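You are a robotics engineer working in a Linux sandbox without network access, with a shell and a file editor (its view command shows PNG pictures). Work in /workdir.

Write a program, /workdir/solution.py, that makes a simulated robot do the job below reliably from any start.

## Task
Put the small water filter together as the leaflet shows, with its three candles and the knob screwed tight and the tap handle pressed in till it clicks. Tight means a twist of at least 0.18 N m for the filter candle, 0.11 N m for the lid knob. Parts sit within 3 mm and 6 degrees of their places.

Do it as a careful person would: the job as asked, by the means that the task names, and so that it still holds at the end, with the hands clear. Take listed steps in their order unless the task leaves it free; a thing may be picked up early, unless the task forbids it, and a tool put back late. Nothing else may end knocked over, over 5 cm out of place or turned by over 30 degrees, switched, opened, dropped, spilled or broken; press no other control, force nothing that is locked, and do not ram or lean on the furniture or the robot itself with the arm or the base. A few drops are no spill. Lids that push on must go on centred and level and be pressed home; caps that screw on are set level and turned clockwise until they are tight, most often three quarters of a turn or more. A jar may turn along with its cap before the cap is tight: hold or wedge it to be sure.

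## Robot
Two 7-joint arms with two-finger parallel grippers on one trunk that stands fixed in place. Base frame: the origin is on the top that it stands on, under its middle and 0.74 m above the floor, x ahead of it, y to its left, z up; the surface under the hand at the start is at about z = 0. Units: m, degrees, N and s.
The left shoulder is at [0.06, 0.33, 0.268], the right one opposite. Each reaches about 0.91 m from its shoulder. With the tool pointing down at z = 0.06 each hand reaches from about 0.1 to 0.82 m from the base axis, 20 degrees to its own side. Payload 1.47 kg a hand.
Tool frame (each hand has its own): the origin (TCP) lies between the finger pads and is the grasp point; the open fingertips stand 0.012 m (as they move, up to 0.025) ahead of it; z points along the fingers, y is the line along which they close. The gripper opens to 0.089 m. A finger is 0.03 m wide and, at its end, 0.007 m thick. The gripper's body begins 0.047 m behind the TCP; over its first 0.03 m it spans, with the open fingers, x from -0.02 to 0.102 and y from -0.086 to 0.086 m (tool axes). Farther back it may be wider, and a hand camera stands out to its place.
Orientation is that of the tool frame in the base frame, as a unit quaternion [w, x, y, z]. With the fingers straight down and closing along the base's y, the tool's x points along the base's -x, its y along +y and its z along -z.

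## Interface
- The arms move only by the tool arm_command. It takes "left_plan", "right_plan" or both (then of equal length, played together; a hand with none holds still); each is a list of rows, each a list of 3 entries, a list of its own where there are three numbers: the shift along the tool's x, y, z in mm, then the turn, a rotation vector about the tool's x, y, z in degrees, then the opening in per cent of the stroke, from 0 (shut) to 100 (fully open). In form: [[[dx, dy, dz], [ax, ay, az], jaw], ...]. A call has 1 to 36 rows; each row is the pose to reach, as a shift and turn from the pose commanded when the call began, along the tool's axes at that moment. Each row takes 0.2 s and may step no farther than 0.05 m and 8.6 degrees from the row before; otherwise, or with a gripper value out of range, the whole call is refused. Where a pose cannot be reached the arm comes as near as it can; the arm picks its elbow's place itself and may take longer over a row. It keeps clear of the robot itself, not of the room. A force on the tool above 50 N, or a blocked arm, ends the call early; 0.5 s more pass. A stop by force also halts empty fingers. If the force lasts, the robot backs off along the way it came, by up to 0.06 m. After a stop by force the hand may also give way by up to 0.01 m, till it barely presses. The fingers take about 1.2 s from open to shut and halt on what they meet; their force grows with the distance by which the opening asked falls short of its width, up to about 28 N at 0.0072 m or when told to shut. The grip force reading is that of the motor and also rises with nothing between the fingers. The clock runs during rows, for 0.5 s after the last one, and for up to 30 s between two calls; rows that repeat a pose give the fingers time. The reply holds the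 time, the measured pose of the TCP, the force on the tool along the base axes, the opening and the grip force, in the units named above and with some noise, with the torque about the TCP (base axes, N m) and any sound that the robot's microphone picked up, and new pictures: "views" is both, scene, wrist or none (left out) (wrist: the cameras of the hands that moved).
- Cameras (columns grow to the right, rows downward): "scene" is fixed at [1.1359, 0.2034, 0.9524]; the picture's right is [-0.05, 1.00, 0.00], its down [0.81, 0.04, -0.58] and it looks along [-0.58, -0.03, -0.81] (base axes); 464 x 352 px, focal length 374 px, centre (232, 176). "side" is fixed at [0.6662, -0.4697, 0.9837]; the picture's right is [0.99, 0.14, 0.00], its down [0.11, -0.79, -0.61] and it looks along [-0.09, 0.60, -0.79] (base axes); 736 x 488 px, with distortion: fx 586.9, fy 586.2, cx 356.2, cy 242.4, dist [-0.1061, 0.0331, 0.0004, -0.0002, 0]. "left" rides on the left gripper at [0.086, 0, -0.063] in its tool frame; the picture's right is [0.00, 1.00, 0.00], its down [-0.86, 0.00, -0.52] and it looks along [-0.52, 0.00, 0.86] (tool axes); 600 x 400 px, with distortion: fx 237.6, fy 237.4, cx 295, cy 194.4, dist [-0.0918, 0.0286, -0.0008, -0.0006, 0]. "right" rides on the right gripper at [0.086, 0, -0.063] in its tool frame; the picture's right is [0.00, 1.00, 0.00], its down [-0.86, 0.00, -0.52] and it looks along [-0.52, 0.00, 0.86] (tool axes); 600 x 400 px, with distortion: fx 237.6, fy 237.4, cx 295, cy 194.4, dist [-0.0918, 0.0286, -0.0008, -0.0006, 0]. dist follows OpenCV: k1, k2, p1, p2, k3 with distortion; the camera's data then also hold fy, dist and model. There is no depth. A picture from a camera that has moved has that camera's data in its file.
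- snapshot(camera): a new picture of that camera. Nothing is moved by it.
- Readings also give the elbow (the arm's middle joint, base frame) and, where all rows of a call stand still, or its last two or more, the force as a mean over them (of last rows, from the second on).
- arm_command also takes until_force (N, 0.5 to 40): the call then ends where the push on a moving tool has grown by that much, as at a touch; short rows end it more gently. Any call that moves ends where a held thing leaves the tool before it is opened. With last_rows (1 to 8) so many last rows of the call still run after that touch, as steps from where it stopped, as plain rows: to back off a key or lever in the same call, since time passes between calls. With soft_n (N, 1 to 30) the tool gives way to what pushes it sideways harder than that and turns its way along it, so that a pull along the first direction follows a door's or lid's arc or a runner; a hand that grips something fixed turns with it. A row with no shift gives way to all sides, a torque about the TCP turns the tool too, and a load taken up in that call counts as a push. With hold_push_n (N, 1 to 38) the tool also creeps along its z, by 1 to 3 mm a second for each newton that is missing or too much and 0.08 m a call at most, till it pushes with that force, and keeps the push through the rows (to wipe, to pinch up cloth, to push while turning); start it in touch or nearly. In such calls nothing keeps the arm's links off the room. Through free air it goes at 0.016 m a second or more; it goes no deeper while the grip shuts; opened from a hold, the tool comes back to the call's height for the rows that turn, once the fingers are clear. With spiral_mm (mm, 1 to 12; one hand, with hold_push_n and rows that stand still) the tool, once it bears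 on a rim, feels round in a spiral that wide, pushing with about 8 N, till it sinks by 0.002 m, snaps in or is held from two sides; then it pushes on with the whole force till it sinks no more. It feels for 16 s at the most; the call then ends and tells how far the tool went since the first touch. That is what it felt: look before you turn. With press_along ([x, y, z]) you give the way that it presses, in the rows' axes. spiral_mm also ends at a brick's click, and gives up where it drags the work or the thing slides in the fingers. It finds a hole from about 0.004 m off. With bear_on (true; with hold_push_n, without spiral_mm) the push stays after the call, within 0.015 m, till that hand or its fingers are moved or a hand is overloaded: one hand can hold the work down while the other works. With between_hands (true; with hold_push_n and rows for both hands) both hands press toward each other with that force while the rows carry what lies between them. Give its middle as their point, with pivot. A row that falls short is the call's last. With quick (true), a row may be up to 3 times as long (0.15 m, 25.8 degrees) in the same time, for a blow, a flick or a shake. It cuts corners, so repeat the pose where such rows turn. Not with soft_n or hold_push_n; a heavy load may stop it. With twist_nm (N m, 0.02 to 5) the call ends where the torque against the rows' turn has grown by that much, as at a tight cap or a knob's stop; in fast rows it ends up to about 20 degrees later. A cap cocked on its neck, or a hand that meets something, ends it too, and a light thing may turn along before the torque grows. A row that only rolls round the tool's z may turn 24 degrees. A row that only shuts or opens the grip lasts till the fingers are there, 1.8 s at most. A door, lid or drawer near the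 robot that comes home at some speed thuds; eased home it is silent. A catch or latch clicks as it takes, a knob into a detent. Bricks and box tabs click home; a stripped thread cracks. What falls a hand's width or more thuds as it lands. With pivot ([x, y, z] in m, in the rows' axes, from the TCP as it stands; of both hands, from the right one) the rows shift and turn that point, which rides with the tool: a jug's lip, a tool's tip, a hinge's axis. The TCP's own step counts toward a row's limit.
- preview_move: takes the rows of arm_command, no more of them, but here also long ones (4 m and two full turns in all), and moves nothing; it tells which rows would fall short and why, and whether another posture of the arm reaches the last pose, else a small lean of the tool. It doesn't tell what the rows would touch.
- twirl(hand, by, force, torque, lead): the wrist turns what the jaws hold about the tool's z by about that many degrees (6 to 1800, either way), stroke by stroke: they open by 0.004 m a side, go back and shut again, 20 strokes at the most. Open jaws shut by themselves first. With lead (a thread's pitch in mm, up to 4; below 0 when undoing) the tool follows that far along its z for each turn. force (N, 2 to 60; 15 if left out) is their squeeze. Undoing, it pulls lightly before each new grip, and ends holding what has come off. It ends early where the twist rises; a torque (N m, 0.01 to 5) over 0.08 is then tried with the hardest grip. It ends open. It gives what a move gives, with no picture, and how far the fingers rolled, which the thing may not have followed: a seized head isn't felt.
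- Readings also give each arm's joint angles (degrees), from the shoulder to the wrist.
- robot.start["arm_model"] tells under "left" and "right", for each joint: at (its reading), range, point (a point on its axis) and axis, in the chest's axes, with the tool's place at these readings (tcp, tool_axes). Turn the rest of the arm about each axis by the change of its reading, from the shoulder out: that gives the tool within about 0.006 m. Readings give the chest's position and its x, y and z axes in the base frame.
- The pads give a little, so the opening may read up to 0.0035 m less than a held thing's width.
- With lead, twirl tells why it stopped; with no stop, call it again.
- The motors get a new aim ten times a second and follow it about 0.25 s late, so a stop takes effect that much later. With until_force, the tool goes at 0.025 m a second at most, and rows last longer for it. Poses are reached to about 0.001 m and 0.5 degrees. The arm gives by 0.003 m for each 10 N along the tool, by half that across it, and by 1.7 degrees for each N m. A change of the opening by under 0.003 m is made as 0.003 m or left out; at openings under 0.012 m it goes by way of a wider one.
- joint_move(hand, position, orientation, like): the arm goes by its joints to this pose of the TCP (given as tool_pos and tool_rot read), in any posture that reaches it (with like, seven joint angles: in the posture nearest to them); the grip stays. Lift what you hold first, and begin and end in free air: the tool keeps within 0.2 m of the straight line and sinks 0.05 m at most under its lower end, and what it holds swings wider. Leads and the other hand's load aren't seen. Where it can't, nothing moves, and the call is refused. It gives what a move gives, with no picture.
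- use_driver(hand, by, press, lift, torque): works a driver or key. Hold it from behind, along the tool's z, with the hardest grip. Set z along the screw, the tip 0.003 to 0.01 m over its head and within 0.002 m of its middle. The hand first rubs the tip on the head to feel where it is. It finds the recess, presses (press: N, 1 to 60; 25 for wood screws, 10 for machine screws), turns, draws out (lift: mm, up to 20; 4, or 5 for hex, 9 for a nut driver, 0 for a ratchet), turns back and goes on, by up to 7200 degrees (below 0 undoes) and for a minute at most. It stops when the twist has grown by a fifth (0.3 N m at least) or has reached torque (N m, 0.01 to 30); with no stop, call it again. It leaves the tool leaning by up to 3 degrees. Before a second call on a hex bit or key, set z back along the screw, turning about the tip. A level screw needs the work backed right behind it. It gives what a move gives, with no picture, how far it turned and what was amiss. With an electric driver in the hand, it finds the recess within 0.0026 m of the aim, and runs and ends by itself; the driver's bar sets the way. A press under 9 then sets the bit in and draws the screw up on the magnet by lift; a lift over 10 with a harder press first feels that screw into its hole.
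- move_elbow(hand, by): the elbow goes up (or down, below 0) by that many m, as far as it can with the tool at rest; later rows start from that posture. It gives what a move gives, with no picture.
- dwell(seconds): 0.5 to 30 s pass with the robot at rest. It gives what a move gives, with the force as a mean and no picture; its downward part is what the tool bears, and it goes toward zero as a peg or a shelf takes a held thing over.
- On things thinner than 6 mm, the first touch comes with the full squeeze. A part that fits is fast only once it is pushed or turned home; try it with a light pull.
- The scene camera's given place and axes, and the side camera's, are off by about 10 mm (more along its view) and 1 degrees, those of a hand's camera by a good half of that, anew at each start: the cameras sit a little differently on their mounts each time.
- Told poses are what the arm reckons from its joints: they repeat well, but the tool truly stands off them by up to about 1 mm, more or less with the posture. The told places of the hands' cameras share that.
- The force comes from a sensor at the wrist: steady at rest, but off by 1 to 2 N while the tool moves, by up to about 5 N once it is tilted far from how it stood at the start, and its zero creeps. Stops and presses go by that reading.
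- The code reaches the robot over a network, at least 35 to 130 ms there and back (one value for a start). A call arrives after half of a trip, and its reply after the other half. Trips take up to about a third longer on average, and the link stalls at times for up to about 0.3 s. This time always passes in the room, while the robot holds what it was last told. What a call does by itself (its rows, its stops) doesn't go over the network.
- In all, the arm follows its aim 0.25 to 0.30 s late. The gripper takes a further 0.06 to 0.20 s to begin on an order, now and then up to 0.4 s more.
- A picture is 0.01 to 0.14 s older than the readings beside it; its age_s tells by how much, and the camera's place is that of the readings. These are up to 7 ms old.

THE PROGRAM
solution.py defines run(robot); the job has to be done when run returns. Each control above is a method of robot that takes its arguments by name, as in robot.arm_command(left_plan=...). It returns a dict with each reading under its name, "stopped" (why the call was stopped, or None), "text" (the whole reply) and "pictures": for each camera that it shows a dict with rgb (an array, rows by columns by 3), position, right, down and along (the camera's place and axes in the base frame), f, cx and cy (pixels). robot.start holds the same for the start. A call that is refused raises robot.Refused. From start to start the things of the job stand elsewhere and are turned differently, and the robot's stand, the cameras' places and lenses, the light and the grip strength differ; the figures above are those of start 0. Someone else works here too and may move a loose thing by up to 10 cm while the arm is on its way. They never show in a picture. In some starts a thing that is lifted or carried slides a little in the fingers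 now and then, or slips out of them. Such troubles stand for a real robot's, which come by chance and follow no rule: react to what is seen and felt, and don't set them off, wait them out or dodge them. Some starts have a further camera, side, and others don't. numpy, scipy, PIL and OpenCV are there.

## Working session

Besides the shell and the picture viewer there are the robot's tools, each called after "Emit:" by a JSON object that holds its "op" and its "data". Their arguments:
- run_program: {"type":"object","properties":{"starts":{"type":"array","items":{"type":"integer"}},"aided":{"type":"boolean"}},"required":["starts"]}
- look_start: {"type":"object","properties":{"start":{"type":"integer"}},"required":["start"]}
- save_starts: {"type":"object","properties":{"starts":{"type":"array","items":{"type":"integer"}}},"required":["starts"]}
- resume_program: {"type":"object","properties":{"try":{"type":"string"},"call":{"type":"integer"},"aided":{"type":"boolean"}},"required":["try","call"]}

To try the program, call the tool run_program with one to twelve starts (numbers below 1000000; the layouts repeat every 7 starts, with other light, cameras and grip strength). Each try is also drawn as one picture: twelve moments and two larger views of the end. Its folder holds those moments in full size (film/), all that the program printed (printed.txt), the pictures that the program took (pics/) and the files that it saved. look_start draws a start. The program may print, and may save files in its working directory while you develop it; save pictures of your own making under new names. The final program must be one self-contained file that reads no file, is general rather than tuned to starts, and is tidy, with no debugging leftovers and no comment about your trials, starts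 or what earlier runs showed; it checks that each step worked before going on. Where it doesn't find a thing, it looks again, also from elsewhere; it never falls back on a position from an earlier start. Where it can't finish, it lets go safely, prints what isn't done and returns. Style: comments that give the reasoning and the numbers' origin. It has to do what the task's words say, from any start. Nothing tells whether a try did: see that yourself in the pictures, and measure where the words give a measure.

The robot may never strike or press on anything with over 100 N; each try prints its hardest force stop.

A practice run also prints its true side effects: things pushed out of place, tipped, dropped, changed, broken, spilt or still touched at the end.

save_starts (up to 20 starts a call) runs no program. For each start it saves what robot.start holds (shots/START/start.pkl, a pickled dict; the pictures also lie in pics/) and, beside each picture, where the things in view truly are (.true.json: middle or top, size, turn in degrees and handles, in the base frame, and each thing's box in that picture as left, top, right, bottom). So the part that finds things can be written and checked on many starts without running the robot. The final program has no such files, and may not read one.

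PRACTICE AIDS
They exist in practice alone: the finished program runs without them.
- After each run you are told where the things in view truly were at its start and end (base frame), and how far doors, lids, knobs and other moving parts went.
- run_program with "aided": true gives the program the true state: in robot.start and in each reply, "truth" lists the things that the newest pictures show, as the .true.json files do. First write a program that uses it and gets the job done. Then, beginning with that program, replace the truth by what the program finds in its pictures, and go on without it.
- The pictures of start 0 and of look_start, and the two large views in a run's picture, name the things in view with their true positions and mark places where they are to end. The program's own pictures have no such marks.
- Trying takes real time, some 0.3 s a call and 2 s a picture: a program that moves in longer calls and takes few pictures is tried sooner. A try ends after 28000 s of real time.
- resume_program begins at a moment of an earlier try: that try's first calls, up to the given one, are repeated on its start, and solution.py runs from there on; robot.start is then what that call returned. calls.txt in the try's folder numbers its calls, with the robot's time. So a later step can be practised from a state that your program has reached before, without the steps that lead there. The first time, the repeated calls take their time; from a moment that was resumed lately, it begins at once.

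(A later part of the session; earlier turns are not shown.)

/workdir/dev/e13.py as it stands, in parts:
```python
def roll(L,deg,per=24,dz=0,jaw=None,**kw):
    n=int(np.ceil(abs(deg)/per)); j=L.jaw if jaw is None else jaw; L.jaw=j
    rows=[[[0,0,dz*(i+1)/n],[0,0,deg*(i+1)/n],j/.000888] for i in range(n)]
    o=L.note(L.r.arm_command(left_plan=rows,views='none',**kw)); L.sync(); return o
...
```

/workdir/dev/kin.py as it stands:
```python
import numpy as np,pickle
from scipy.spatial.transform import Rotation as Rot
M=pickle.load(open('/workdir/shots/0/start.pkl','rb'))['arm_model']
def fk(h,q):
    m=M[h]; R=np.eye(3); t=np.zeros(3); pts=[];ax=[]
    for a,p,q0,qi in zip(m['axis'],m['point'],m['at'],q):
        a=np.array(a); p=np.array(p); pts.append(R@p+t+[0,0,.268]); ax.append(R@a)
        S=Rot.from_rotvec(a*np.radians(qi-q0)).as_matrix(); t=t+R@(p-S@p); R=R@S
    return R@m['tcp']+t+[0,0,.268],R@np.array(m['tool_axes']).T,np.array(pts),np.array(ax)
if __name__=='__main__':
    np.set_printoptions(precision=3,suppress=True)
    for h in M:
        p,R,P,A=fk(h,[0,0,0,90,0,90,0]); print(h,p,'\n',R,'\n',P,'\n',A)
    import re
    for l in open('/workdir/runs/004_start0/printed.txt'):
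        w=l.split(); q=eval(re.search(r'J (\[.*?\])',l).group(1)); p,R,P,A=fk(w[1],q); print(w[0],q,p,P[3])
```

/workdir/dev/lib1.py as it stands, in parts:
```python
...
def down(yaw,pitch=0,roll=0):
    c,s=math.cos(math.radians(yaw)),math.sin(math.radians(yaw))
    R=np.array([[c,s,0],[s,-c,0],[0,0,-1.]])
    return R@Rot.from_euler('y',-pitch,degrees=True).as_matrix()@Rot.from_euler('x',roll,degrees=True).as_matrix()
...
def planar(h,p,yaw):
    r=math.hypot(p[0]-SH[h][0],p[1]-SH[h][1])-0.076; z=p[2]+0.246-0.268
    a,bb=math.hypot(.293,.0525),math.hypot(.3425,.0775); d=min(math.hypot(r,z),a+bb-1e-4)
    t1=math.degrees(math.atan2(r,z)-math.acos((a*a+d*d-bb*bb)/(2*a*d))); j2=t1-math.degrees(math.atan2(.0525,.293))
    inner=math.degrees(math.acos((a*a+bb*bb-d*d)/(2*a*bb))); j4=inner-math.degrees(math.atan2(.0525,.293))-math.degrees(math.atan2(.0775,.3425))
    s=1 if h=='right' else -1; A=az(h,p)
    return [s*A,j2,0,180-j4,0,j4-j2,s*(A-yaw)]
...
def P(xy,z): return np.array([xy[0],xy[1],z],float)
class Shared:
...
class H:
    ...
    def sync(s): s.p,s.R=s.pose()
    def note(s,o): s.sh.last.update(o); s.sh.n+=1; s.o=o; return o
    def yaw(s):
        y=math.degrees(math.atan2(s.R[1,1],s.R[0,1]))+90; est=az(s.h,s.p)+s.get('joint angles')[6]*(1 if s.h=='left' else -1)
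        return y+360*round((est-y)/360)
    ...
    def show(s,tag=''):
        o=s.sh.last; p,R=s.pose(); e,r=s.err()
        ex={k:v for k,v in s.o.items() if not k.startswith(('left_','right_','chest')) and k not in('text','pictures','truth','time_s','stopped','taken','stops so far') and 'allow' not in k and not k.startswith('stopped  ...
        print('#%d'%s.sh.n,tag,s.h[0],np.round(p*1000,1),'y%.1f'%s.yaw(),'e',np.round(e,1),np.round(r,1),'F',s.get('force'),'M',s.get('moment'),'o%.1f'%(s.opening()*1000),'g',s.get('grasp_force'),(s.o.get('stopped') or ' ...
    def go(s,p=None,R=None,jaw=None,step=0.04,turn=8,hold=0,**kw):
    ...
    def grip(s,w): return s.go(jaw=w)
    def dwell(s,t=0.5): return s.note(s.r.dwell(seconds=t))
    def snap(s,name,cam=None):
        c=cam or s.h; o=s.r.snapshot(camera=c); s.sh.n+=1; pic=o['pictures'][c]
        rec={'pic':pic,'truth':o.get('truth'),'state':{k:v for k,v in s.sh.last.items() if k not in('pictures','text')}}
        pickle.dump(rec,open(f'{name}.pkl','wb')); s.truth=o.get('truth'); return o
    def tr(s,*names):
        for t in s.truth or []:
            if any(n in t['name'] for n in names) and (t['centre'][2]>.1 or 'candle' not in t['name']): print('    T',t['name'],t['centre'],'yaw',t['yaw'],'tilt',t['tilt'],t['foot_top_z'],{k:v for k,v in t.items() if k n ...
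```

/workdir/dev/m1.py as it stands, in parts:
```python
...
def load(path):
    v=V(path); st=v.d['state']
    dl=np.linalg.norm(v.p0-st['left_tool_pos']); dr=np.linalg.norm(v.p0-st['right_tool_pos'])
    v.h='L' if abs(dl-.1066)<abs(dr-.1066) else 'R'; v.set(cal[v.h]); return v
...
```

View /workdir/tmp/a.png

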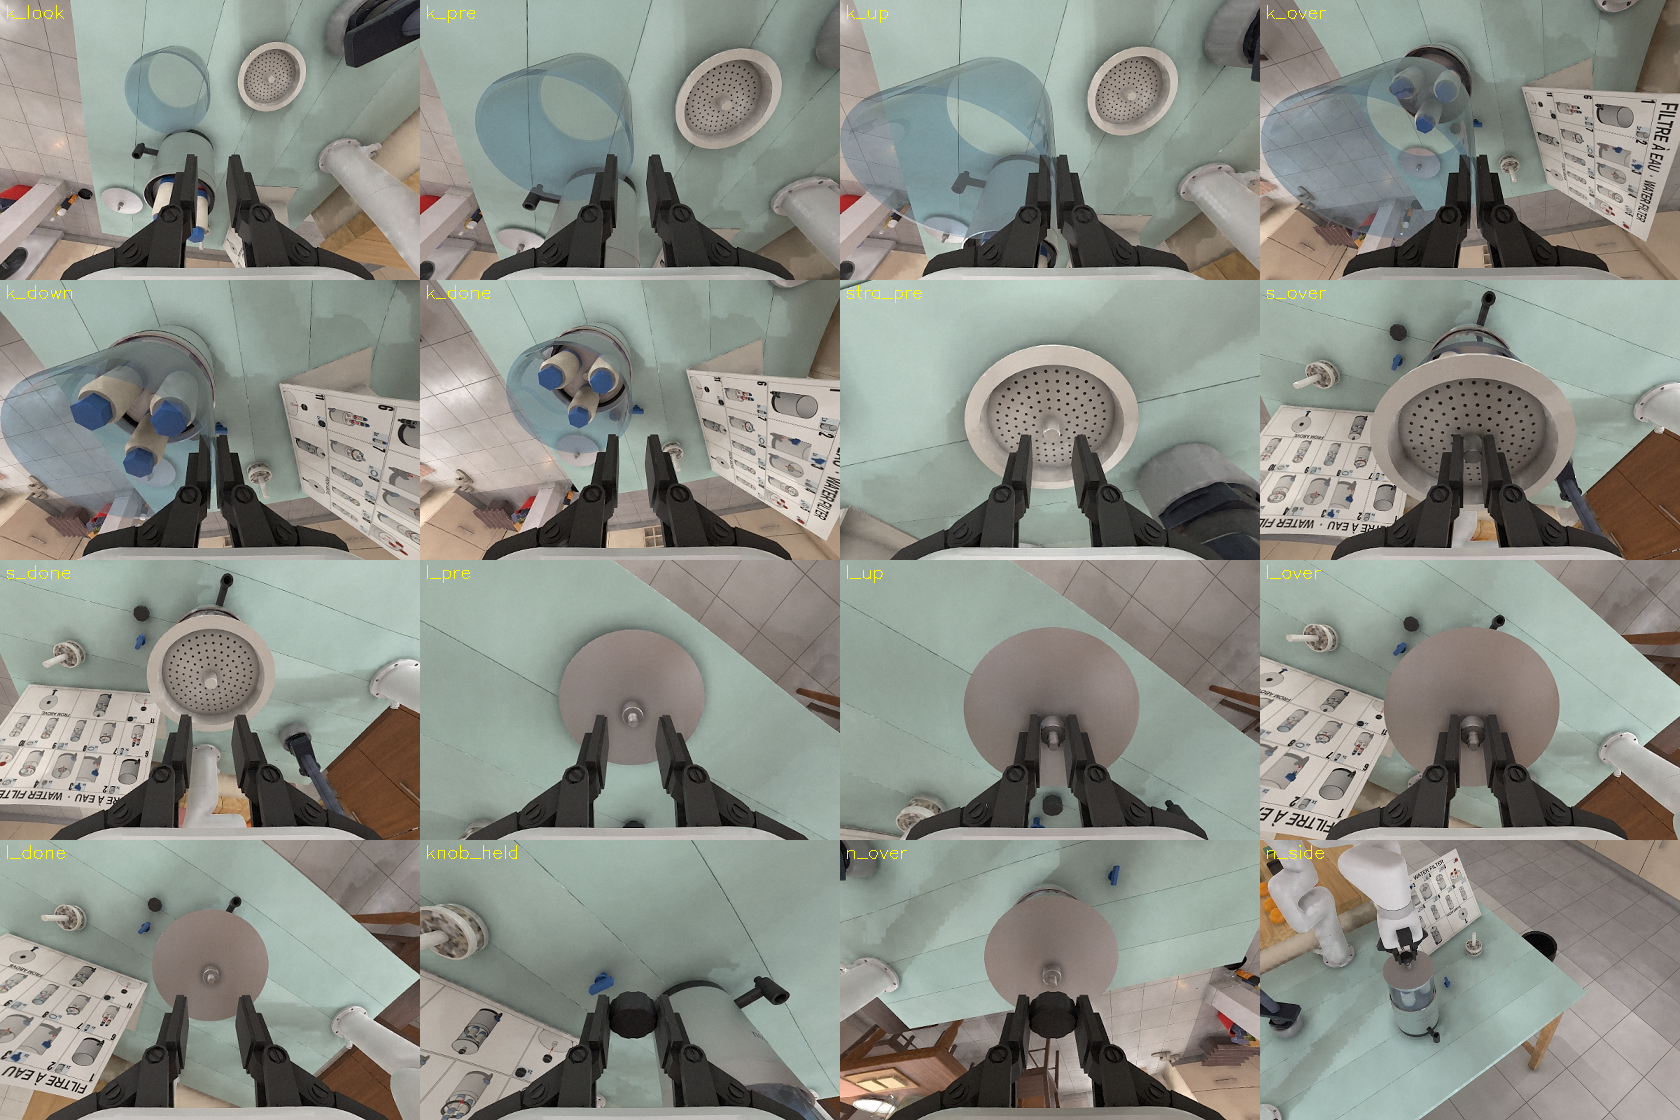

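```bash
cd /workdir/dev
sed -n '1,/^def screw/p' e13.py | sed '$d' > e16.py; cat >> e16.py <<'EOF'
def run(robot):
    robot.start.update(robot.dwell(seconds=.5))
    sh=Shared(robot); L=H(sh,'left')
    o=L.note(L.r.arm_command(left_plan=[[[0,0,0],[0,0,0],0]]*3,views='none',hold_push_n=6,spiral_mm=4)); L.sync(); L.show('spiral'); L.snap('a'); L.tr('knob','filter lid','plate','chamber','strainer')
    if not o['stopped']: return
    st=L.p[:2].copy(); z=L.p[2]
    for k in range(8):
        o=roll(L,240,per=8,dz=1.25*240/360,twist_nm=.06); L.show('turn'); L.snap('t'); L.tr('knob','filter lid')
        t=[t for t in L.truth if 'filter lid' in t['name']][0]
        if o['stopped'] or abs(t['yaw']+137)>25: break
        z-=.00125*240/360
        L.grip(.046); roll(L,-240); L.go(P(st,z),down(120),hold=1); L.grip(0)
    L.grip(.046); L.go(P(st,z),down(60),hold=1); L.grip(0)
    for i in range(14):
        o=roll(L,2,per=2,hold_push_n=15); L.show('step')
        if i%3==2: L.snap('t'); L.tr('knob','filter lid','chamber','strainer')
EOF
cat lib1.py e16.py > ../solution.py
```

```text
(no output)
```

Emit:
{"op": "resume_program", "data": {"try": "021_start0", "call": 422, "aided": true}}

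```text
start 0: the program ran to its end; ended at 595 s after 3 calls; force stops 0; side effects: filter2 knob is still touched; picture: runs/022_start0/film.png
truly, at the start (base frame, m): small filter tank middle [0.443, 0.085, 0.068], turned 53.0 degrees; mineral cartridge middle [0.588, 0.43, 0.049], turned 140.0 degrees; candle plate middle [0.619, 0.286, 0.017], turned 135.0 degrees; candle seal middle [0.594, -0.023, 0.004], turned 19.0 degrees; candle seal middle [0.598, 0.112, 0.004], turned -60.0 degrees; candle seal middle [0.654, 0.0, 0.004], turned 139.0 degrees; large gasket middle [0.177, 0.011, 0.029], turned -53.0 degrees; upper chamber middle [0.35, -0.079, 0.058], turned -53.0 degrees; strainer middle [0.177, 0.011, 0.012], turned -53.0 degrees; small filter lid middle [0.756, 0.162, 0.022], turned -137.0 degrees; tap handle middle [0.514, 0.242, 0.018], turned -60.0 degrees; filter candle middle [0.633, 0.504, 0.043], turned 162.0 degrees; filter candle middle [0.686, 0.452, 0.043], turned 159.0 degrees; filter candle middle [0.45, 0.276, 0.043], turned -55.0 degrees; lid knob middle [0.562, 0.202, 0.011], turned -45.0 degrees; water filter leaflet middle [0.4, 0.522, 0.133], turned 55.0 degrees
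truly, at the end (base frame, m): small filter tank middle [0.457, 0.072, 0.068], turned 44.0 degrees; mineral cartridge middle [0.588, 0.43, 0.049], turned 140.0 degrees; candle plate middle [0.437, 0.094, 0.144], turned 56.0 degrees; candle seal middle [0.407, 0.114, 0.143], turned 109.0 degrees; large gasket middle [0.438, 0.094, 0.144], turned -59.0 degrees; upper chamber middle [0.438, 0.094, 0.206], turned -82.0 degrees; strainer middle [0.438, 0.095, 0.255], turned -16.0 degrees; small filter lid middle [0.437, 0.095, 0.281], turned -118.0 degrees; tap handle middle [0.514, 0.242, 0.018], turned -60.0 degrees; filter candle middle [0.407, 0.114, 0.191], turned -164.0 degrees; filter candle middle [0.434, 0.058, 0.19], turned -126.0 degrees; filter candle middle [0.469, 0.109, 0.19], turned -60.0 degrees; lid knob middle [0.437, 0.095, 0.305], turned 77.0 degrees
#1 spiral l [437.3  93.5 322.1] y121.3 e [0. 0. 0.] [0. 0. 0.] F [-1.7, 1.5, 6.9] M [0.04, 0.13, -0.02] o34.1 g 27.1  {'the left tool went since the first touch': [0.0006, 0.0002, -0.0001]}
    T candle plate [0.437, 0.094, 0.144] yaw 56.0 tilt 0 [0.127, 0.161] 
    T upper chamber [0.438, 0.094, 0.206] yaw -82.0 tilt 0 [0.148, 0.263] 
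    T strainer [0.438, 0.095, 0.255] yaw -16.0 tilt 0 [0.243, 0.267] 
    T small filter lid [0.437, 0.095, 0.281] yaw -118.0 tilt 0 [0.259, 0.303] 
    T lid knob [0.437, 0.095, 0.305] yaw 77.0 tilt 0 [0.294, 0.316]
```

```bash
cd /workdir; cut -c1-300 runs/022_start0/printed.txt | sed 's/e \[0. 0. 0.\] \[0. 0. 0.\]//' | head -40
```

```text
#1 spiral l [437.3  93.5 322.1] y121.3  F [-1.7, 1.5, 6.9] M [0.04, 0.13, -0.02] o34.1 g 27.1  {'the left tool went since the first touch': [0.0006, 0.0002, -0.0001]}
    T candle plate [0.437, 0.094, 0.144] yaw 56.0 tilt 0 [0.127, 0.161] 
    T upper chamber [0.438, 0.094, 0.206] yaw -82.0 tilt 0 [0.148, 0.263] 
    T strainer [0.438, 0.095, 0.255] yaw -16.0 tilt 0 [0.243, 0.267] 
    T small filter lid [0.437, 0.095, 0.281] yaw -118.0 tilt 0 [0.259, 0.303] 
    T lid knob [0.437, 0.095, 0.305] yaw 77.0 tilt 0 [0.294, 0.316] 
```

```bash
cd /workdir/dev; python3 - <<'EOF'
s=open('e16.py').read()
s=s.replace("hold_push_n=6,spiral_mm=4","hold_push_n=5").replace("    if not o['stopped']: return\n","    o=L.note(L.r.arm_command(left_plan=[[[0,0,0],[0,0,0],0]]*3,views='none',hold_push_n=5)); L.sync(); L.show('push2'); L.snap('a'); L.tr('knob','filter lid')\n    if L.p[2]>.328: return\n    L.note(L.r.arm_command(left_plan=[[[0,0,-2],[0,0,0],0]],views='none')); L.sync(); L.show('unload')\n")
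open('e16.py','w').write(s)
EOF
cat lib1.py e16.py > ../solution.py
```

```text
(no output)
```

Emit:
{"op": "resume_program", "data": {"try": "021_start0", "call": 422, "aided": true}}

```text
start 0: the program ran to its end; ended at 638 s after 41 calls; force stops 0; side effects: filter2 knob is still touched; small filter leaflet is still touched; picture: runs/023_start0/film.png
truly, at the start (base frame, m): small filter tank middle [0.443, 0.085, 0.068], turned 53.0 degrees; mineral cartridge middle [0.588, 0.43, 0.049], turned 140.0 degrees; candle plate middle [0.619, 0.286, 0.017], turned 135.0 degrees; candle seal middle [0.594, -0.023, 0.004], turned 19.0 degrees; candle seal middle [0.598, 0.112, 0.004], turned -60.0 degrees; candle seal middle [0.654, 0.0, 0.004], turned 139.0 degrees; large gasket middle [0.177, 0.011, 0.029], turned -53.0 degrees; upper chamber middle [0.35, -0.079, 0.058], turned -53.0 degrees; strainer middle [0.177, 0.011, 0.012], turned -53.0 degrees; small filter lid middle [0.756, 0.162, 0.022], turned -137.0 degrees; tap handle middle [0.514, 0.242, 0.018], turned -60.0 degrees; filter candle middle [0.633, 0.504, 0.043], turned 162.0 degrees; filter candle middle [0.686, 0.452, 0.043], turned 159.0 degrees; filter candle middle [0.45, 0.276, 0.043], turned -55.0 degrees; lid knob middle [0.562, 0.202, 0.011], turned -45.0 degrees; water filter leaflet middle [0.4, 0.522, 0.133], turned 55.0 degrees
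truly, at the end (base frame, m): small filter tank middle [0.457, 0.072, 0.068], turned 44.0 degrees; mineral cartridge middle [0.588, 0.43, 0.049], turned 140.0 degrees; candle plate middle [0.438, 0.093, 0.144], turned 56.0 degrees; candle seal middle [0.407, 0.114, 0.143], turned 109.0 degrees; large gasket middle [0.438, 0.093, 0.144], turned -59.0 degrees; upper chamber middle [0.437, 0.094, 0.206], turned -82.0 degrees; strainer middle [0.438, 0.095, 0.255], turned -25.0 degrees; small filter lid middle [0.442, 0.101, 0.293], turned 172.0 degrees; tap handle middle [0.514, 0.242, 0.018], turned -60.0 degrees; filter candle middle [0.408, 0.113, 0.191], turned -164.0 degrees; filter candle middle [0.435, 0.057, 0.19], turned -127.0 degrees; filter candle middle [0.47, 0.108, 0.19], turned -60.0 degrees; lid knob middle [0.44, 0.101, 0.314], turned 74.0 degrees
ar': '51 N'}
    T upper chamber [0.437, 0.094, 0.206] yaw -82.0 tilt 0 [0.148, 0.263] 
    T strainer [0.438, 0.095, 0.255] yaw -25.0 tilt 0 [0.243, 0.267] 
    T small filter lid [0.442, 0.101, 0.293] yaw 172.0 tilt 4 [0.264, 0.321] 
    T lid knob [0.44, 0.101, 0.314] yaw 74.0 tilt 4 [0.302, 0.327] 
#35 step l [439.1  97.7 333.4] y-261.1 e [0. 0. 0.] [0. 0. 0.] F [0.2, 0.0, -1.6] M [0.0, 0.04, -0.01] o33.5 g 28.0  {'left hand out of reach, approached as far as the arm can': 'row 1 (row 1: joint 7 at its end (1 is at the shoulder); short by 0.0 m and 2.0 degrees)', 'the left upper arm leant on something, up to 33 N': '', 'hardest press of base, trunk or arm so far': '51 N'}
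#36 step l [439.1  97.6 333.4] y-261.1 e [0. 0. 0.] [0. 0. 0.] F [0.1, 0.0, -1.5] M [0.0, 0.02, -0.01] o33.5 g 27.7  {'left hand out of reach, approached as far as the arm can': 'row 1 (row 1: joint 7 at its end (1 is at the shoulder); short by 0.0 m and 2.0 degrees)', 'the left upper arm leant on something, up to 32 N': '', 'hardest press of base, trunk or arm so far': '51 N'}
#37 step l [439.1  97.6 333.4] y-261.1 e [0. 0. 0.] [0. 0. 0.] F [0.0, 0.1, -1.6] M [-0.02, 0.02, 0.0] o33.5 g 27.5  {'left hand out of reach, approached as far as the arm can': 'row 1 (row 1: joint 7 at its end (1 is at the shoulder); short by 0.0 m and 2.0 degrees)', 'the left upper arm leant on something, up to 32 N': '', 'hardest press of base, trunk or arm so far': '51 N'}
    T upper chamber [0.437, 0.094, 0.206] yaw -82.0 tilt 0 [0.148, 0.263] 
    T strainer [0.438, 0.095, 0.255] yaw -25.0 tilt 0 [0.243, 0.267] 
    T small filter lid [0.442, 0.101, 0.293] yaw 172.0 tilt 4 [0.264, 0.321] 
    T lid knob [0.44, 0.101, 0.314] yaw 74.0 tilt 4 [0.302, 0.327] 
#39 step l [439.   97.6 333.4] y-261.1 e [0. 0. 0.] [0. 0. 0.] F [0.2, 0.0, -1.5] M [0.0, 0.05, -0.01] o33.5 g 27.9  {'left hand out of reach, approached as far as the arm can': 'row 1 (row 1: joint 7 at its end (1 is at the shoulder); short by 0.0 m and 2.0 degrees)', 'the left upper arm leant on something, up to 32 N': '', 'hardest press of base, trunk or arm so far': '51 N'}
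#40 step l [439.   97.6 333.4] y-261.1 e [0. 0. 0.] [0. 0. 0.] F [0.2, 0.0, -1.6] M [-0.01, 0.04, 0.0] o33.5 g 27.8  {'left hand out of reach, approached as far as the arm can': 'row 1 (row 1: joint 7 at its end (1 is at the shoulder); short by 0.0 m and 2.0 degrees)', 'the left upper arm leant on something, up to 32 N': '', 'hardest press of base, trunk or arm so far': '51 N'}
```

```bash
cd /workdir; cut -c1-300 runs/023_start0/printed.txt | sed 's/e \[0. 0. 0.\] \[0. 0. 0.\]//' | head -40
```

```text
#1 spiral l [436.6  93.4 325.2] y119.9  F [0.2, 0.4, -0.2] M [-0.05, 0.04, 0.01] o34.1 g 26.9  
    T candle plate [0.438, 0.093, 0.144] yaw 56.0 tilt 0 [0.127, 0.161] 
    T upper chamber [0.437, 0.094, 0.206] yaw -82.0 tilt 0 [0.148, 0.263] 
    T strainer [0.437, 0.095, 0.255] yaw -24.0 tilt 0 [0.243, 0.267] 
    T small filter lid [0.436, 0.095, 0.281] yaw -137.0 tilt 0 [0.259, 0.303] 
    T lid knob [0.436, 0.095, 0.308] yaw 75.0 tilt 1 [0.296, 0.319] 
#3 push2 l [436.8  93.2 322.1] y119.9  F [-1.2, 1.2, 5.1] M [0.07, 0.11, 0.0] o34.1 g 26.8  
    T small filter lid [0.437, 0.094, 0.281] yaw -137.0 tilt 0 [0.259, 0.303] 
    T lid knob [0.437, 0.094, 0.305] yaw 75.0 tilt 0 [0.294, 0.316] 
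#5 unload l [436.8  93.2 322.1] y119.9  F [-0.4, 0.6, 2.3] M [0.03, 0.04, 0.0] o34.1 g 26.9  
#6 turn l [436.6  93.5 321.3] y-120.3  F [1.1, -0.2, 2.7] M [-0.02, 0.11, 0.02] o34.1 g 27.3  
    T small filter lid [0.437, 0.093, 0.281] yaw -140.0 tilt 0 [0.259, 0.303] 
    T lid knob [0.437, 0.093, 0.304] yaw -165.0 tilt 0 [0.293, 0.315] 
#12 turn l [436.6  93.2 321.1] y-120.0  F [0.4, -0.2, 1.2] M [-0.02, 0.22, 0.0] o33.1 g 28.0  
    T small filter lid [0.437, 0.094, 0.281] yaw -148.0 tilt 0 [0.259, 0.304] 
    T lid knob [0.437, 0.094, 0.304] yaw -45.0 tilt 0 [0.292, 0.315] 
#18 turn l [436.4  92.6 320. ] y-120.5  F [-0.3, 0.2, 0.0] M [0.0, 0.04, -0.01] o33.1 g 27.5  
    T small filter lid [0.437, 0.093, 0.281] yaw 172.0 tilt 0 [0.259, 0.303] 
    T lid knob [0.437, 0.093, 0.303] yaw 75.0 tilt 0 [0.292, 0.314] 
#21 STOP l [435.4  89.6 322.5] y-300.0 e [0. 0. 0.] [-0.9 -0.4 40.1] F [0.2, 0.0, 0.0] M [0.0, 0.03, -0.01] o46.0 g 0.1 stopped in row 19 (left hand): the arm was blocked (upper arm on something outside) {'left hand out of reach, approached as far as the arm can': 'row 19 (row 19: joint 7 at its end
#23 step l [436.1  91.1 322.9] y-261.1  F [0.0, 0.1, 0.0] M [-0.02, 0.0, -0.01] o33.5 g 28.0 stopped in row 1 (left hand): the arm was blocked (upper arm on something outside) {'the left upper arm leant on something, up to 33 N': '', 'hardest press of base, trunk or arm so far
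#24 step l [437.1  93.4 324.7] y-261.1  F [-0.5, -1.1, -1.4] M [-0.09, 0.02, 0.0] o33.5 g 28.1 stopped in row 1 (left hand): the arm was blocked (upper arm on something outside) {'the left upper arm leant on something, up to 34 N': '', 'hardest press of base, trunk or arm so f
#25 step l [437.7  93.9 327. ] y-261.1  F [-0.9, -0.9, -1.4] M [-0.06, 0.06, 0.01] o33.5 g 28.1 stopped in row 1 (left hand): the arm was blocked (upper arm on something outside) {'the left upper arm leant on something, up to 36 N': '', 'hardest press of base, trunk or arm so 
    T upper chamber [0.437, 0.094, 0.206] yaw -82.0 tilt 0 [0.148, 0.263] 
    T strainer [0.438, 0.095, 0.255] yaw -25.0 tilt 0 [0.243, 0.267] 
    T small filter lid [0.439, 0.097, 0.286] yaw 172.0 tilt 2 [0.262, 0.31] 
    T lid knob [0.438, 0.097, 0.308] yaw 74.0 tilt 2 [0.296, 0.319] 
#27 step l [438.3  95.7 330.1] y-261.1  F [0.1, -0.9, -1.1] M [-0.03, 0.03, 0.0] o33.5 g 28.5 stopped in row 1 (left hand): the arm was blocked (upper arm on something outside) {'the left upper arm leant on something, up to 40 N': '', 'hardest press of base, trunk or arm so fa
#28 step l [439.3  97.6 332.3] y-261.0  F [0.1, 0.0, -1.7] M [0.0, 0.01, -0.01] o33.5 g 27.7 stopped in row 1 (left hand): the arm was blocked (upper arm on something outside) {'the left upper arm leant on something, up to 39 N': '', 'hardest press of base, trunk or arm so far
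#29 step l [439.3  98.  333.2] y-261.1  F [0.2, 0.1, -1.7] M [-0.02, 0.03, -0.01] o33.5 g 27.4  {'left hand out of reach, approached as far as the arm can': 'row 1 (row 1: joint 7 at its end (1 is at the shoulder); short by 0.0 m and 2.0 degrees)', 'the left upper arm leant on
    T upper chamber [0.437, 0.094, 0.206] yaw -82.0 tilt 0 [0.148, 0.263] 
    T strainer [0.438, 0.095, 0.255] yaw -25.0 tilt 0 [0.243, 0.267] 
    T small filter lid [0.442, 0.101, 0.292] yaw 172.0 tilt 4 [0.264, 0.321] 
    T lid knob [0.441, 0.101, 0.314] yaw 74.0 tilt 4 [0.301, 0.327] 
#31 step l [439.2  97.9 333.3] y-261.1  F [0.2, 0.1, -1.7] M [-0.01, 0.04, -0.01] o33.5 g 28.2  {'left hand out of reach, approached as far as the arm can': 'row 1 (row 1: joint 7 at its end (1 is at the shoulder); short by 0.0 m and 2.0 degrees)', 'the left upper arm leant on
#32 step l [439.2  97.8 333.4] y-261.1  F [0.2, 0.0, -1.5] M [0.0, 0.03, -0.01] o33.5 g 28.2  {'left hand out of reach, approached as far as the arm can': 'row 1 (row 1: joint 7 at its end (1 is at the shoulder); short by 0.0 m and 2.0 degrees)', 'the left upper arm leant on s
#33 step l [439.1  97.7 333.4] y-261.1  F [0.2, 0.0, -1.5] M [0.0, 0.03, -0.01] o33.5 g 28.0  {'left hand out of reach, approached as far as the arm can': 'row 1 (row 1: joint 7 at its end (1 is at the shoulder); short by 0.0 m and 2.0 degrees)', 'the left upper arm leant on s
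    T upper chamber [0.437, 0.094, 0.206] yaw -82.0 tilt 0 [0.148, 0.263] 
    T strainer [0.438, 0.095, 0.255] yaw -25.0 tilt 0 [0.243, 0.267] 
    T small filter lid [0.442, 0.101, 0.293] yaw 172.0 tilt 4 [0.264, 0.321] 
```

```bash
cd /workdir/dev
python3 - <<'EOF'
s=open('e16.py').read()
s=s[:s.index("    st=L.p[:2].copy()")]+'''    st=L.p[:2].copy(); z=L.p[2]
    for k in range(6):
        o=roll(L,240,per=8 if k>2 else 16,hold_push_n=12,twist_nm=.08); L.show('turn'); L.snap('t'); L.tr('knob','filter lid')
        t=[t for t in L.truth if 'filter lid' in t['name']][0]
        if o['stopped'] or abs(t['yaw']+137)>25: break
        z=L.p[2]
        L.note(L.r.arm_command(left_plan=[[[0,0,-6],[0,0,0],0]],views='none')); L.sync(); L.show('unload')
        L.grip(.046); roll(L,-240); L.go(P(st,z),down(120),hold=1); L.grip(0)
    for i in range(12):
        o=roll(L,2,per=2,hold_push_n=20); L.show('step')
        if i%3==2: L.snap('t'); L.tr('knob','filter lid','chamber','strainer')
'''
open('e16.py','w').write(s)
EOF
cat lib1.py e16.py > ../solution.py
```

```text
(no output)
```

Emit:
{"op": "resume_program", "data": {"try": "021_start0", "call": 422, "aided": true}}

```text
start 0: the program ran to its end; ended at 647 s after 52 calls; force stops 0; side effects: filter2 knob is still touched; picture: runs/024_start0/film.png
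truly, at the start (base frame, m): small filter tank middle [0.443, 0.085, 0.068], turned 53.0 degrees; mineral cartridge middle [0.588, 0.43, 0.049], turned 140.0 degrees; candle plate middle [0.619, 0.286, 0.017], turned 135.0 degrees; candle seal middle [0.594, -0.023, 0.004], turned 19.0 degrees; candle seal middle [0.598, 0.112, 0.004], turned -60.0 degrees; candle seal middle [0.654, 0.0, 0.004], turned 139.0 degrees; large gasket middle [0.177, 0.011, 0.029], turned -53.0 degrees; upper chamber middle [0.35, -0.079, 0.058], turned -53.0 degrees; strainer middle [0.177, 0.011, 0.012], turned -53.0 degrees; small filter lid middle [0.756, 0.162, 0.022], turned -137.0 degrees; tap handle middle [0.514, 0.242, 0.018], turned -60.0 degrees; filter candle middle [0.633, 0.504, 0.043], turned 162.0 degrees; filter candle middle [0.686, 0.452, 0.043], turned 159.0 degrees; filter candle middle [0.45, 0.276, 0.043], turned -55.0 degrees; lid knob middle [0.562, 0.202, 0.011], turned -45.0 degrees; water filter leaflet middle [0.4, 0.522, 0.133], turned 55.0 degrees
truly, at the end (base frame, m): small filter tank middle [0.457, 0.072, 0.068], turned 44.0 degrees; mineral cartridge middle [0.588, 0.43, 0.049], turned 140.0 degrees; candle plate middle [0.438, 0.093, 0.144], turned 55.0 degrees; candle seal middle [0.407, 0.114, 0.143], turned 109.0 degrees; large gasket middle [0.438, 0.093, 0.144], turned -59.0 degrees; upper chamber middle [0.438, 0.094, 0.206], turned -82.0 degrees; strainer middle [0.439, 0.093, 0.255], turned -27.0 degrees; small filter lid middle [0.44, 0.093, 0.281], turned -144.0 degrees; tap handle middle [0.514, 0.242, 0.018], turned -60.0 degrees; filter candle middle [0.408, 0.113, 0.191], turned -164.0 degrees; filter candle middle [0.435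, 0.057, 0.19], turned -127.0 degrees; filter candle middle [0.47, 0.108, 0.19], turned -60.0 degrees; lid knob middle [0.44, 0.093, 0.301], turned 68.0 degrees
F [-2.1, 1.2, 9.7] M [0.07, 0.21, 0.16] o33.1 g 28.5  
#37 step l [438.2  92.6 317.8] y9.6 e [0. 0. 0.] [0. 0. 0.] F [-1.5, 0.7, 14.9] M [0.17, 0.23, 0.18] o33.1 g 28.1  
#38 step l [438.2  92.6 317.8] y7.8 e [0. 0. 0.] [0. 0. 0.] F [-2.8, 1.3, 18.2] M [0.19, 0.18, 0.2] o33.1 g 27.7  
    T upper chamber [0.437, 0.094, 0.206] yaw -82.0 tilt 0 [0.148, 0.263] 
    T strainer [0.438, 0.093, 0.255] yaw -22.0 tilt 0 [0.243, 0.267] 
    T small filter lid [0.438, 0.093, 0.281] yaw -135.0 tilt 0 [0.259, 0.303] 
    T lid knob [0.438, 0.093, 0.301] yaw 83.0 tilt 0 [0.29, 0.312] 
#40 step l [438.3  92.6 317.5] y5.4 e [0. 0. 0.] [0. 0. 0.] F [-3.6, 1.9, 19.6] M [0.22, 0.2, 0.19] o33.1 g 27.7  
#41 step l [438.3  92.6 317.5] y3.6 e [0. 0. 0.] [0. 0. 0.] F [-3.6, 2.3, 19.5] M [0.15, 0.21, 0.18] o33.1 g 28.1  
#42 step l [438.4  92.4 317.5] y1.9 e [0. 0. 0.] [0. 0. 0.] F [-3.6, 2.5, 19.4] M [-0.03, 0.18, 0.25] o33.1 g 27.4  
    T upper chamber [0.438, 0.094, 0.206] yaw -82.0 tilt 0 [0.148, 0.263] 
    T strainer [0.438, 0.093, 0.255] yaw -22.0 tilt 0 [0.243, 0.267] 
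    T small filter lid [0.438, 0.092, 0.281] yaw -135.0 tilt 0 [0.259, 0.303] 
    T lid knob [0.438, 0.092, 0.301] yaw 77.0 tilt 0 [0.29, 0.312] 
#44 step l [439.1  92.  317.2] y0.1 e [0. 0. 0.] [0. 0. 0.] F [-1.8, 1.4, 18.3] M [0.01, 0.13, 0.39] o33.1 g 27.6  
#45 step l [439.3  92.2 317.1] y-1.6 e [0. 0. 0.] [0. 0. 0.] F [-2.4, 2.4, 20.2] M [0.07, 0.06, 0.42] o33.1 g 28.0  
#46 step l [439.4  92.1 317. ] y-3.7 e [0. 0. 0.] [0. 0. 0.] F [-1.4, 1.9, 18.5] M [0.03, 0.04, 0.42] o33.1 g 28.0  
    T upper chamber [0.438, 0.094, 0.206] yaw -82.0 tilt 0 [0.148, 0.263] 
    T strainer [0.439, 0.093, 0.255] yaw -25.0 tilt 0 [0.243, 0.267] 
    T small filter lid [0.439, 0.092, 0.281] yaw -140.0 tilt 0 [0.259, 0.303] 
    T lid knob [0.439, 0.092, 0.301] yaw 73.0 tilt 0 [0.29, 0.312] 
#48 step l [439.6  92.2 316.8] y-5.7 e [0. 0. 0.] [0. 0. 0.] F [-2.2, 2.5, 20.0] M [0.08, 0.04, 0.49] o33.1 g 27.7  
#49 step l [439.6  92.3 316.7] y-7.7 e [0. 0. 0.] [0. 0. 0.] F [-2.6, 2.5, 20.2] M [0.03, 0.05, 0.49] o33.1 g 28.1  
#50 step l [439.8  92.4 316.6] y-9.9 e [0. 0. 0.] [0. 0. 0.] F [-1.6, 2.2, 18.6] M [0.03, 0.1, 0.44] o33.1 g 28.0  
    T upper chamber [0.438, 0.094, 0.206] yaw -82.0 tilt 0 [0.148, 0.263] 
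    T strainer [0.439, 0.093, 0.255] yaw -27.0 tilt 0 [0.243, 0.267] 
    T small filter lid [0.44, 0.093, 0.281] yaw -144.0 tilt 0 [0.259, 0.303] 
    T lid knob [0.44, 0.093, 0.301] yaw 68.0 tilt 0 [0.29, 0.312]
```

```bash
cd /workdir; cut -c1-200 runs/024_start0/printed.txt | sed 's/e \[0. 0. 0.\] \[0. 0. 0.\]//' | sed -n 10,45p
```

```text
#5 unload l [436.6  93.6 322.2] y119.9  F [-0.3, 0.6, 2.4] M [0.03, 0.05, 0.01] o34.1 g 27.2  
#6 turn l [439.1  94.  321.1] y-119.7  F [1.4, 1.5, 11.7] M [-0.11, 0.1, 0.02] o34.1 g 27.1  
    T small filter lid [0.439, 0.093, 0.281] yaw -138.0 tilt 0 [0.259, 0.303] 
    T lid knob [0.439, 0.093, 0.304] yaw -165.0 tilt 0 [0.293, 0.315] 
#8 unload l [437.2  94.1 321. ] y-119.7  F [1.6, 0.5, 3.3] M [-0.19, -0.08, 0.02] o34.1 g 26.9  
#13 turn l [436.9  92.8 320.7] y-120.3  F [0.1, 0.7, 11.9] M [-0.08, 0.38, 0.02] o33.1 g 28.0  
    T small filter lid [0.438, 0.093, 0.281] yaw -138.0 tilt 0 [0.259, 0.303] 
    T lid knob [0.438, 0.093, 0.303] yaw -45.0 tilt 0 [0.292, 0.314] 
#15 unload l [436.5  93.1 320.7] y-120.3  F [1.4, -0.4, 3.1] M [-0.17, 0.13, 0.02] o33.1 g 28.0  
#20 turn l [438.5  92.9 319.6] y-119.9  F [-0.6, 2.0, 12.0] M [-0.08, 0.36, 0.02] o33.1 g 27.7  
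    T small filter lid [0.438, 0.092, 0.281] yaw -138.0 tilt 0 [0.259, 0.303] 
    T lid knob [0.438, 0.092, 0.302] yaw 75.0 tilt 0 [0.291, 0.313] 
#22 unload l [438.3  92.9 319.6] y-119.9  F [1.4, 0.4, 3.0] M [-0.15, 0.14, 0.02] o33.1 g 27.7  
#27 turn l [436.8  91.7 318.3] y-120.4  F [-2.7, -1.0, 11.5] M [-0.08, 0.05, 0.01] o34.1 g 27.6  
    T small filter lid [0.438, 0.093, 0.281] yaw -138.0 tilt 0 [0.259, 0.303] 
    T lid knob [0.438, 0.093, 0.302] yaw -165.0 tilt 0 [0.29, 0.313] 
#29 unload l [437.2  92.5 318.4] y-120.5  F [0.2, -1.2, 2.5] M [-0.19, -0.14, -0.04] o34.1 g 27.8  
#34 turn l [437.1  93.5 317.8] y13.3  F [0.0, 0.4, 0.6] M [0.0, 0.05, -0.03] o33.1 g 27.8 stopped in row 15 (left hand): the torque grew by the amount asked 
    T small filter lid [0.437, 0.094, 0.281] yaw -134.0 tilt 0 [0.259, 0.303] 
    T lid knob [0.437, 0.094, 0.301] yaw 88.0 tilt 0 [0.29, 0.312] 
#36 step l [437.7  92.9 317.9] y11.6  F [-2.1, 1.2, 9.7] M [0.07, 0.21, 0.16] o33.1 g 28.5  
#37 step l [438.2  92.6 317.8] y9.6  F [-1.5, 0.7, 14.9] M [0.17, 0.23, 0.18] o33.1 g 28.1  
#38 step l [438.2  92.6 317.8] y7.8  F [-2.8, 1.3, 18.2] M [0.19, 0.18, 0.2] o33.1 g 27.7  
    T upper chamber [0.437, 0.094, 0.206] yaw -82.0 tilt 0 [0.148, 0.263] 
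    T strainer [0.438, 0.093, 0.255] yaw -22.0 tilt 0 [0.243, 0.267] 
    T small filter lid [0.438, 0.093, 0.281] yaw -135.0 tilt 0 [0.259, 0.303] 
    T lid knob [0.438, 0.093, 0.301] yaw 83.0 tilt 0 [0.29, 0.312] 
#40 step l [438.3  92.6 317.5] y5.4  F [-3.6, 1.9, 19.6] M [0.22, 0.2, 0.19] o33.1 g 27.7  
#41 step l [438.3  92.6 317.5] y3.6  F [-3.6, 2.3, 19.5] M [0.15, 0.21, 0.18] o33.1 g 28.1  
#42 step l [438.4  92.4 317.5] y1.9  F [-3.6, 2.5, 19.4] M [-0.03, 0.18, 0.25] o33.1 g 27.4  
    T upper chamber [0.438, 0.094, 0.206] yaw -82.0 tilt 0 [0.148, 0.263] 
    T strainer [0.438, 0.093, 0.255] yaw -22.0 tilt 0 [0.243, 0.267] 
    T small filter lid [0.438, 0.092, 0.281] yaw -135.0 tilt 0 [0.259, 0.303] 
    T lid knob [0.438, 0.092, 0.301] yaw 77.0 tilt 0 [0.29, 0.312] 
#44 step l [439.1  92.  317.2] y0.1  F [-1.8, 1.4, 18.3] M [0.01, 0.13, 0.39] o33.1 g 27.6  
#45 step l [439.3  92.2 317.1] y-1.6  F [-2.4, 2.4, 20.2] M [0.07, 0.06, 0.42] o33.1 g 28.0  
```

```bash
cd /workdir
awk '{if($4=="joint_move") print $1, $2-p; p=$2}' runs/021_start0/calls.txt; python3 - <<'EOF'
import sys; sys.path.insert(0,'dev')
from kin import *; from lib1 import planar,az
import pickle
for a,b in [((.62,.0,.33),(.2,.05,.33)),((.44,.09,.3),(.66,.45,.25)),((.44,.09,.2),(.7,.2,.2)),((.3,-.15,.4),(.44,.1,.4))]:
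    qa,qb=np.array(planar('left',a,0)),np.array(planar('left',b,0))
    print(np.round(qa),np.round(qb)); print(np.round([fk('left',qa+(qb-qa)*t)[0] for t in np.linspace(0,1,5)],3).tolist())
for s in range(7):
    d=pickle.load(open(f'shots/{s}/start.pkl','rb')); print(s,d['left_tool_pos'],d['left_joint angles'],d['left_elbow'],d['right_tool_pos'],d['right_joint angles'],d['chest position'],d['arm_model']['left']['point'][:2], list(d['pictures']))
print(d['arm_model']['left'])
EOF
```

```text
2 6.1
5 4
161 2.8
199 2.9
255 2.9
311 1.3
[ 31.  51.   0.  25.   0. 105.  31.] [ 63. -32.   0. 130.   0.  83.  63.]
[[0.618, 0.001, 0.328], [0.523, -0.041, 0.38], [0.409, -0.044, 0.401], [0.296, -0.009, 0.384], [0.2, 0.05, 0.329]]
[ 32.  -6.   0. 112.   0.  74.  32.] [-11.  28.   0.  75.   0.  76. -11.]
[[0.44, 0.09, 0.299], [0.519, 0.15, 0.296], [0.586, 0.233, 0.286], [0.635, 0.334, 0.27], [0.66, 0.45, 0.249]]
[ 32.  -2.   0. 124.   0.  58.  32.] [11. 39.  0. 66.  0. 75. 11.]
[[0.44, 0.09, 0.199], [0.513, 0.098, 0.211], [0.584, 0.12, 0.215], [0.647, 0.154, 0.211], [0.7, 0.2, 0.199]]
[63. 15.  0. 70.  0. 95. 63.] [31. -5.  0. 94.  0. 91. 31.]
[[0.3, -0.15, 0.399], [0.352, -0.093, 0.402], [0.394, -0.031, 0.404], [0.423, 0.034, 0.402], [0.44, 0.1, 0.399]]
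0 [0.4684, 0.3432, 0.2802] [-71.9, -29.1, 58.0, 121.0, 25.2, 76.8, 156.4] [0.066, 0.204, 0.5381] [0.3808, -0.0896, 0.3051] [45.5, -15.2, -7.6, 119.8, -2.1, 75.4, -141.3] [0.0001, 0.0, 0.268] [[0.06, 0.33, 0.0], [0.06, 0.33, 0.0]] ['scene', 'right', 'left', 'side']
1 [0.2858, 0.6612, 0.3448] [-96.9, -18.9, 34.3, 113.2, 10.5, 82.7, 114.6] [0.096, 0.2802, 0.559] [0.3771, -0.1033, 0.3023] [50.0, -17.7, -12.5, 122.3, -3.8, 75.1, -141.0] [0.0, -0.0001, 0.2679] [[0.06, 0.33, 0.0], [0.06, 0.33, 0.0]] ['scene', 'right', 'left', 'side']
2 [0.463, 0.4259, 0.2935] [-69.6, -20.4, 48.7, 119.0, 15.5, 75.1, 153.2] [0.0729, 0.251, 0.5552] [0.4915, -0.088, 0.3385] [20.4, 3.2, 9.3, 95.0, -0.5, 81.8, -150.3] [-0.0, -0.0001, 0.2679] [[0.06, 0.33, 0.0], [0.06, 0.33, 0.0]] ['scene', 'right', 'left', 'side']
3 [0.3965, 0.3456, 0.3625] [-43.4, -32.2, 28.9, 119.9, 14.9, 89.1, 161.4] [-0.008, 0.231, 0.541] [0.4549, -0.0858, 0.2742] [25.9, -2.6, 5.7, 112.2, 0.3, 70.3, -148.5] [-0.0002, -0.0001, 0.2681] [[0.06, 0.33, 0.0], [0.06, 0.33, 0.0]] ['scene', 'right', 'left', 'side']
4 [0.3652, 0.2845, 0.3539] [33.8, -34.7, -17.5, 125.7, -10.0, 87.9, -160.3] [-0.0359, 0.413, 0.5369] [0.3799, -0.0954, 0.3057] [48.6, -16.3, -10.8, 120.6, -3.1, 75.4, -141.0] [-0.0001, 0.0, 0.2681] [[0.06, 0.33, 0.0], [0.06, 0.33, 0.0]] ['scene', 'right', 'left', 'side']
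5 [0.4074, 0.2865, 0.271] [44.1, -29.4, -30.7, 133.3, -15.1, 73.2, -158.7] [0.004, 0.4219, 0.5462] [0.5533, -0.0808, 0.2739] [-4.8, 17.9, 37.5, 90.6, -11.2, 75.2, -145.7] [-0.0, 0.0001, 0.268] [[0.06, 0.33, 0.0], [0.06, 0.33, 0.0]] ['scene', 'right', 'left', 'side']
6 [0.3615, 0.2891, 0.3586] [84.1, -57.2, -41.2, 122.4, -34.7, 104.1, -130.9] [0.0709, 0.557, 0.4601] [0.5009, -0.0587, 0.271] [6.3, 8.7, 27.3, 100.3, -4.2, 71.9, -145.3] [0.0, -0.0001, 0.2682] [[0.06, 0.33, 0.0], [0.06, 0.33, 0.0]] ['scene', 'right', 'left', 'side']
{'at': [84.1, -57.17, -41.21, 122.38, -34.7, 104.09, -130.85], 'range': [[-175.0, 175.0], [-116.0, 118.0], [-175.0, 175.0], [-3.0, 181.0], [-175.0, 175.0], [-95.0, 178.0], [-175.0, 175.0]], 'point': [[0.06, 0.33, 0.0], [0.06, 0.33, 0.0], [0.0347, 0.5749, 0.1589], [0.0713, 0.5571, 0.1921], [0.3121, 0.3467, 0.3372], [0.3121, 0.3467, 0.3372], [0.3617, 0.2892, 0.2402]], 'axis': [[0.0, 0.0, -1.0], [0.9947, 0.1028, 0.0], [0.0863, -0.8358, -0.5422], [0.7116, 0.4326, -0.5536], [-0.6351, 0.7331, -0.2434], [0.7561, 0.6545, -0.0017], [0.0013, 0.0011, 1.0]], 'slides': [False, False, False, False, False, False, False], 'tcp': [0.3615, 0.289, 0.0904], 'tool_axes': [[-1.0, -0.0005, 0.0013], [-0.0005, 1.0, -0.0011], [-0.0013, -0.0011, -1.0]]}
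```

```bash
cd /workdir; python3 - <<'EOF'
import cv2,numpy as np,pickle
ims=[]
for s in range(1,7):
    d=pickle.load(open(f'shots/{s}/start.pkl','rb')); ims.append(cv2.resize(d['pictures']['scene']['rgb'][...,::-1],None,fx=1.25,fy=1.25,interpolation=cv2.INTER_CUBIC))
cv2.imwrite('tmp/a.png',np.vstack([np.hstack(ims[:3]),np.hstack(ims[3:])]))
EOF
```

```text
(no output)
```

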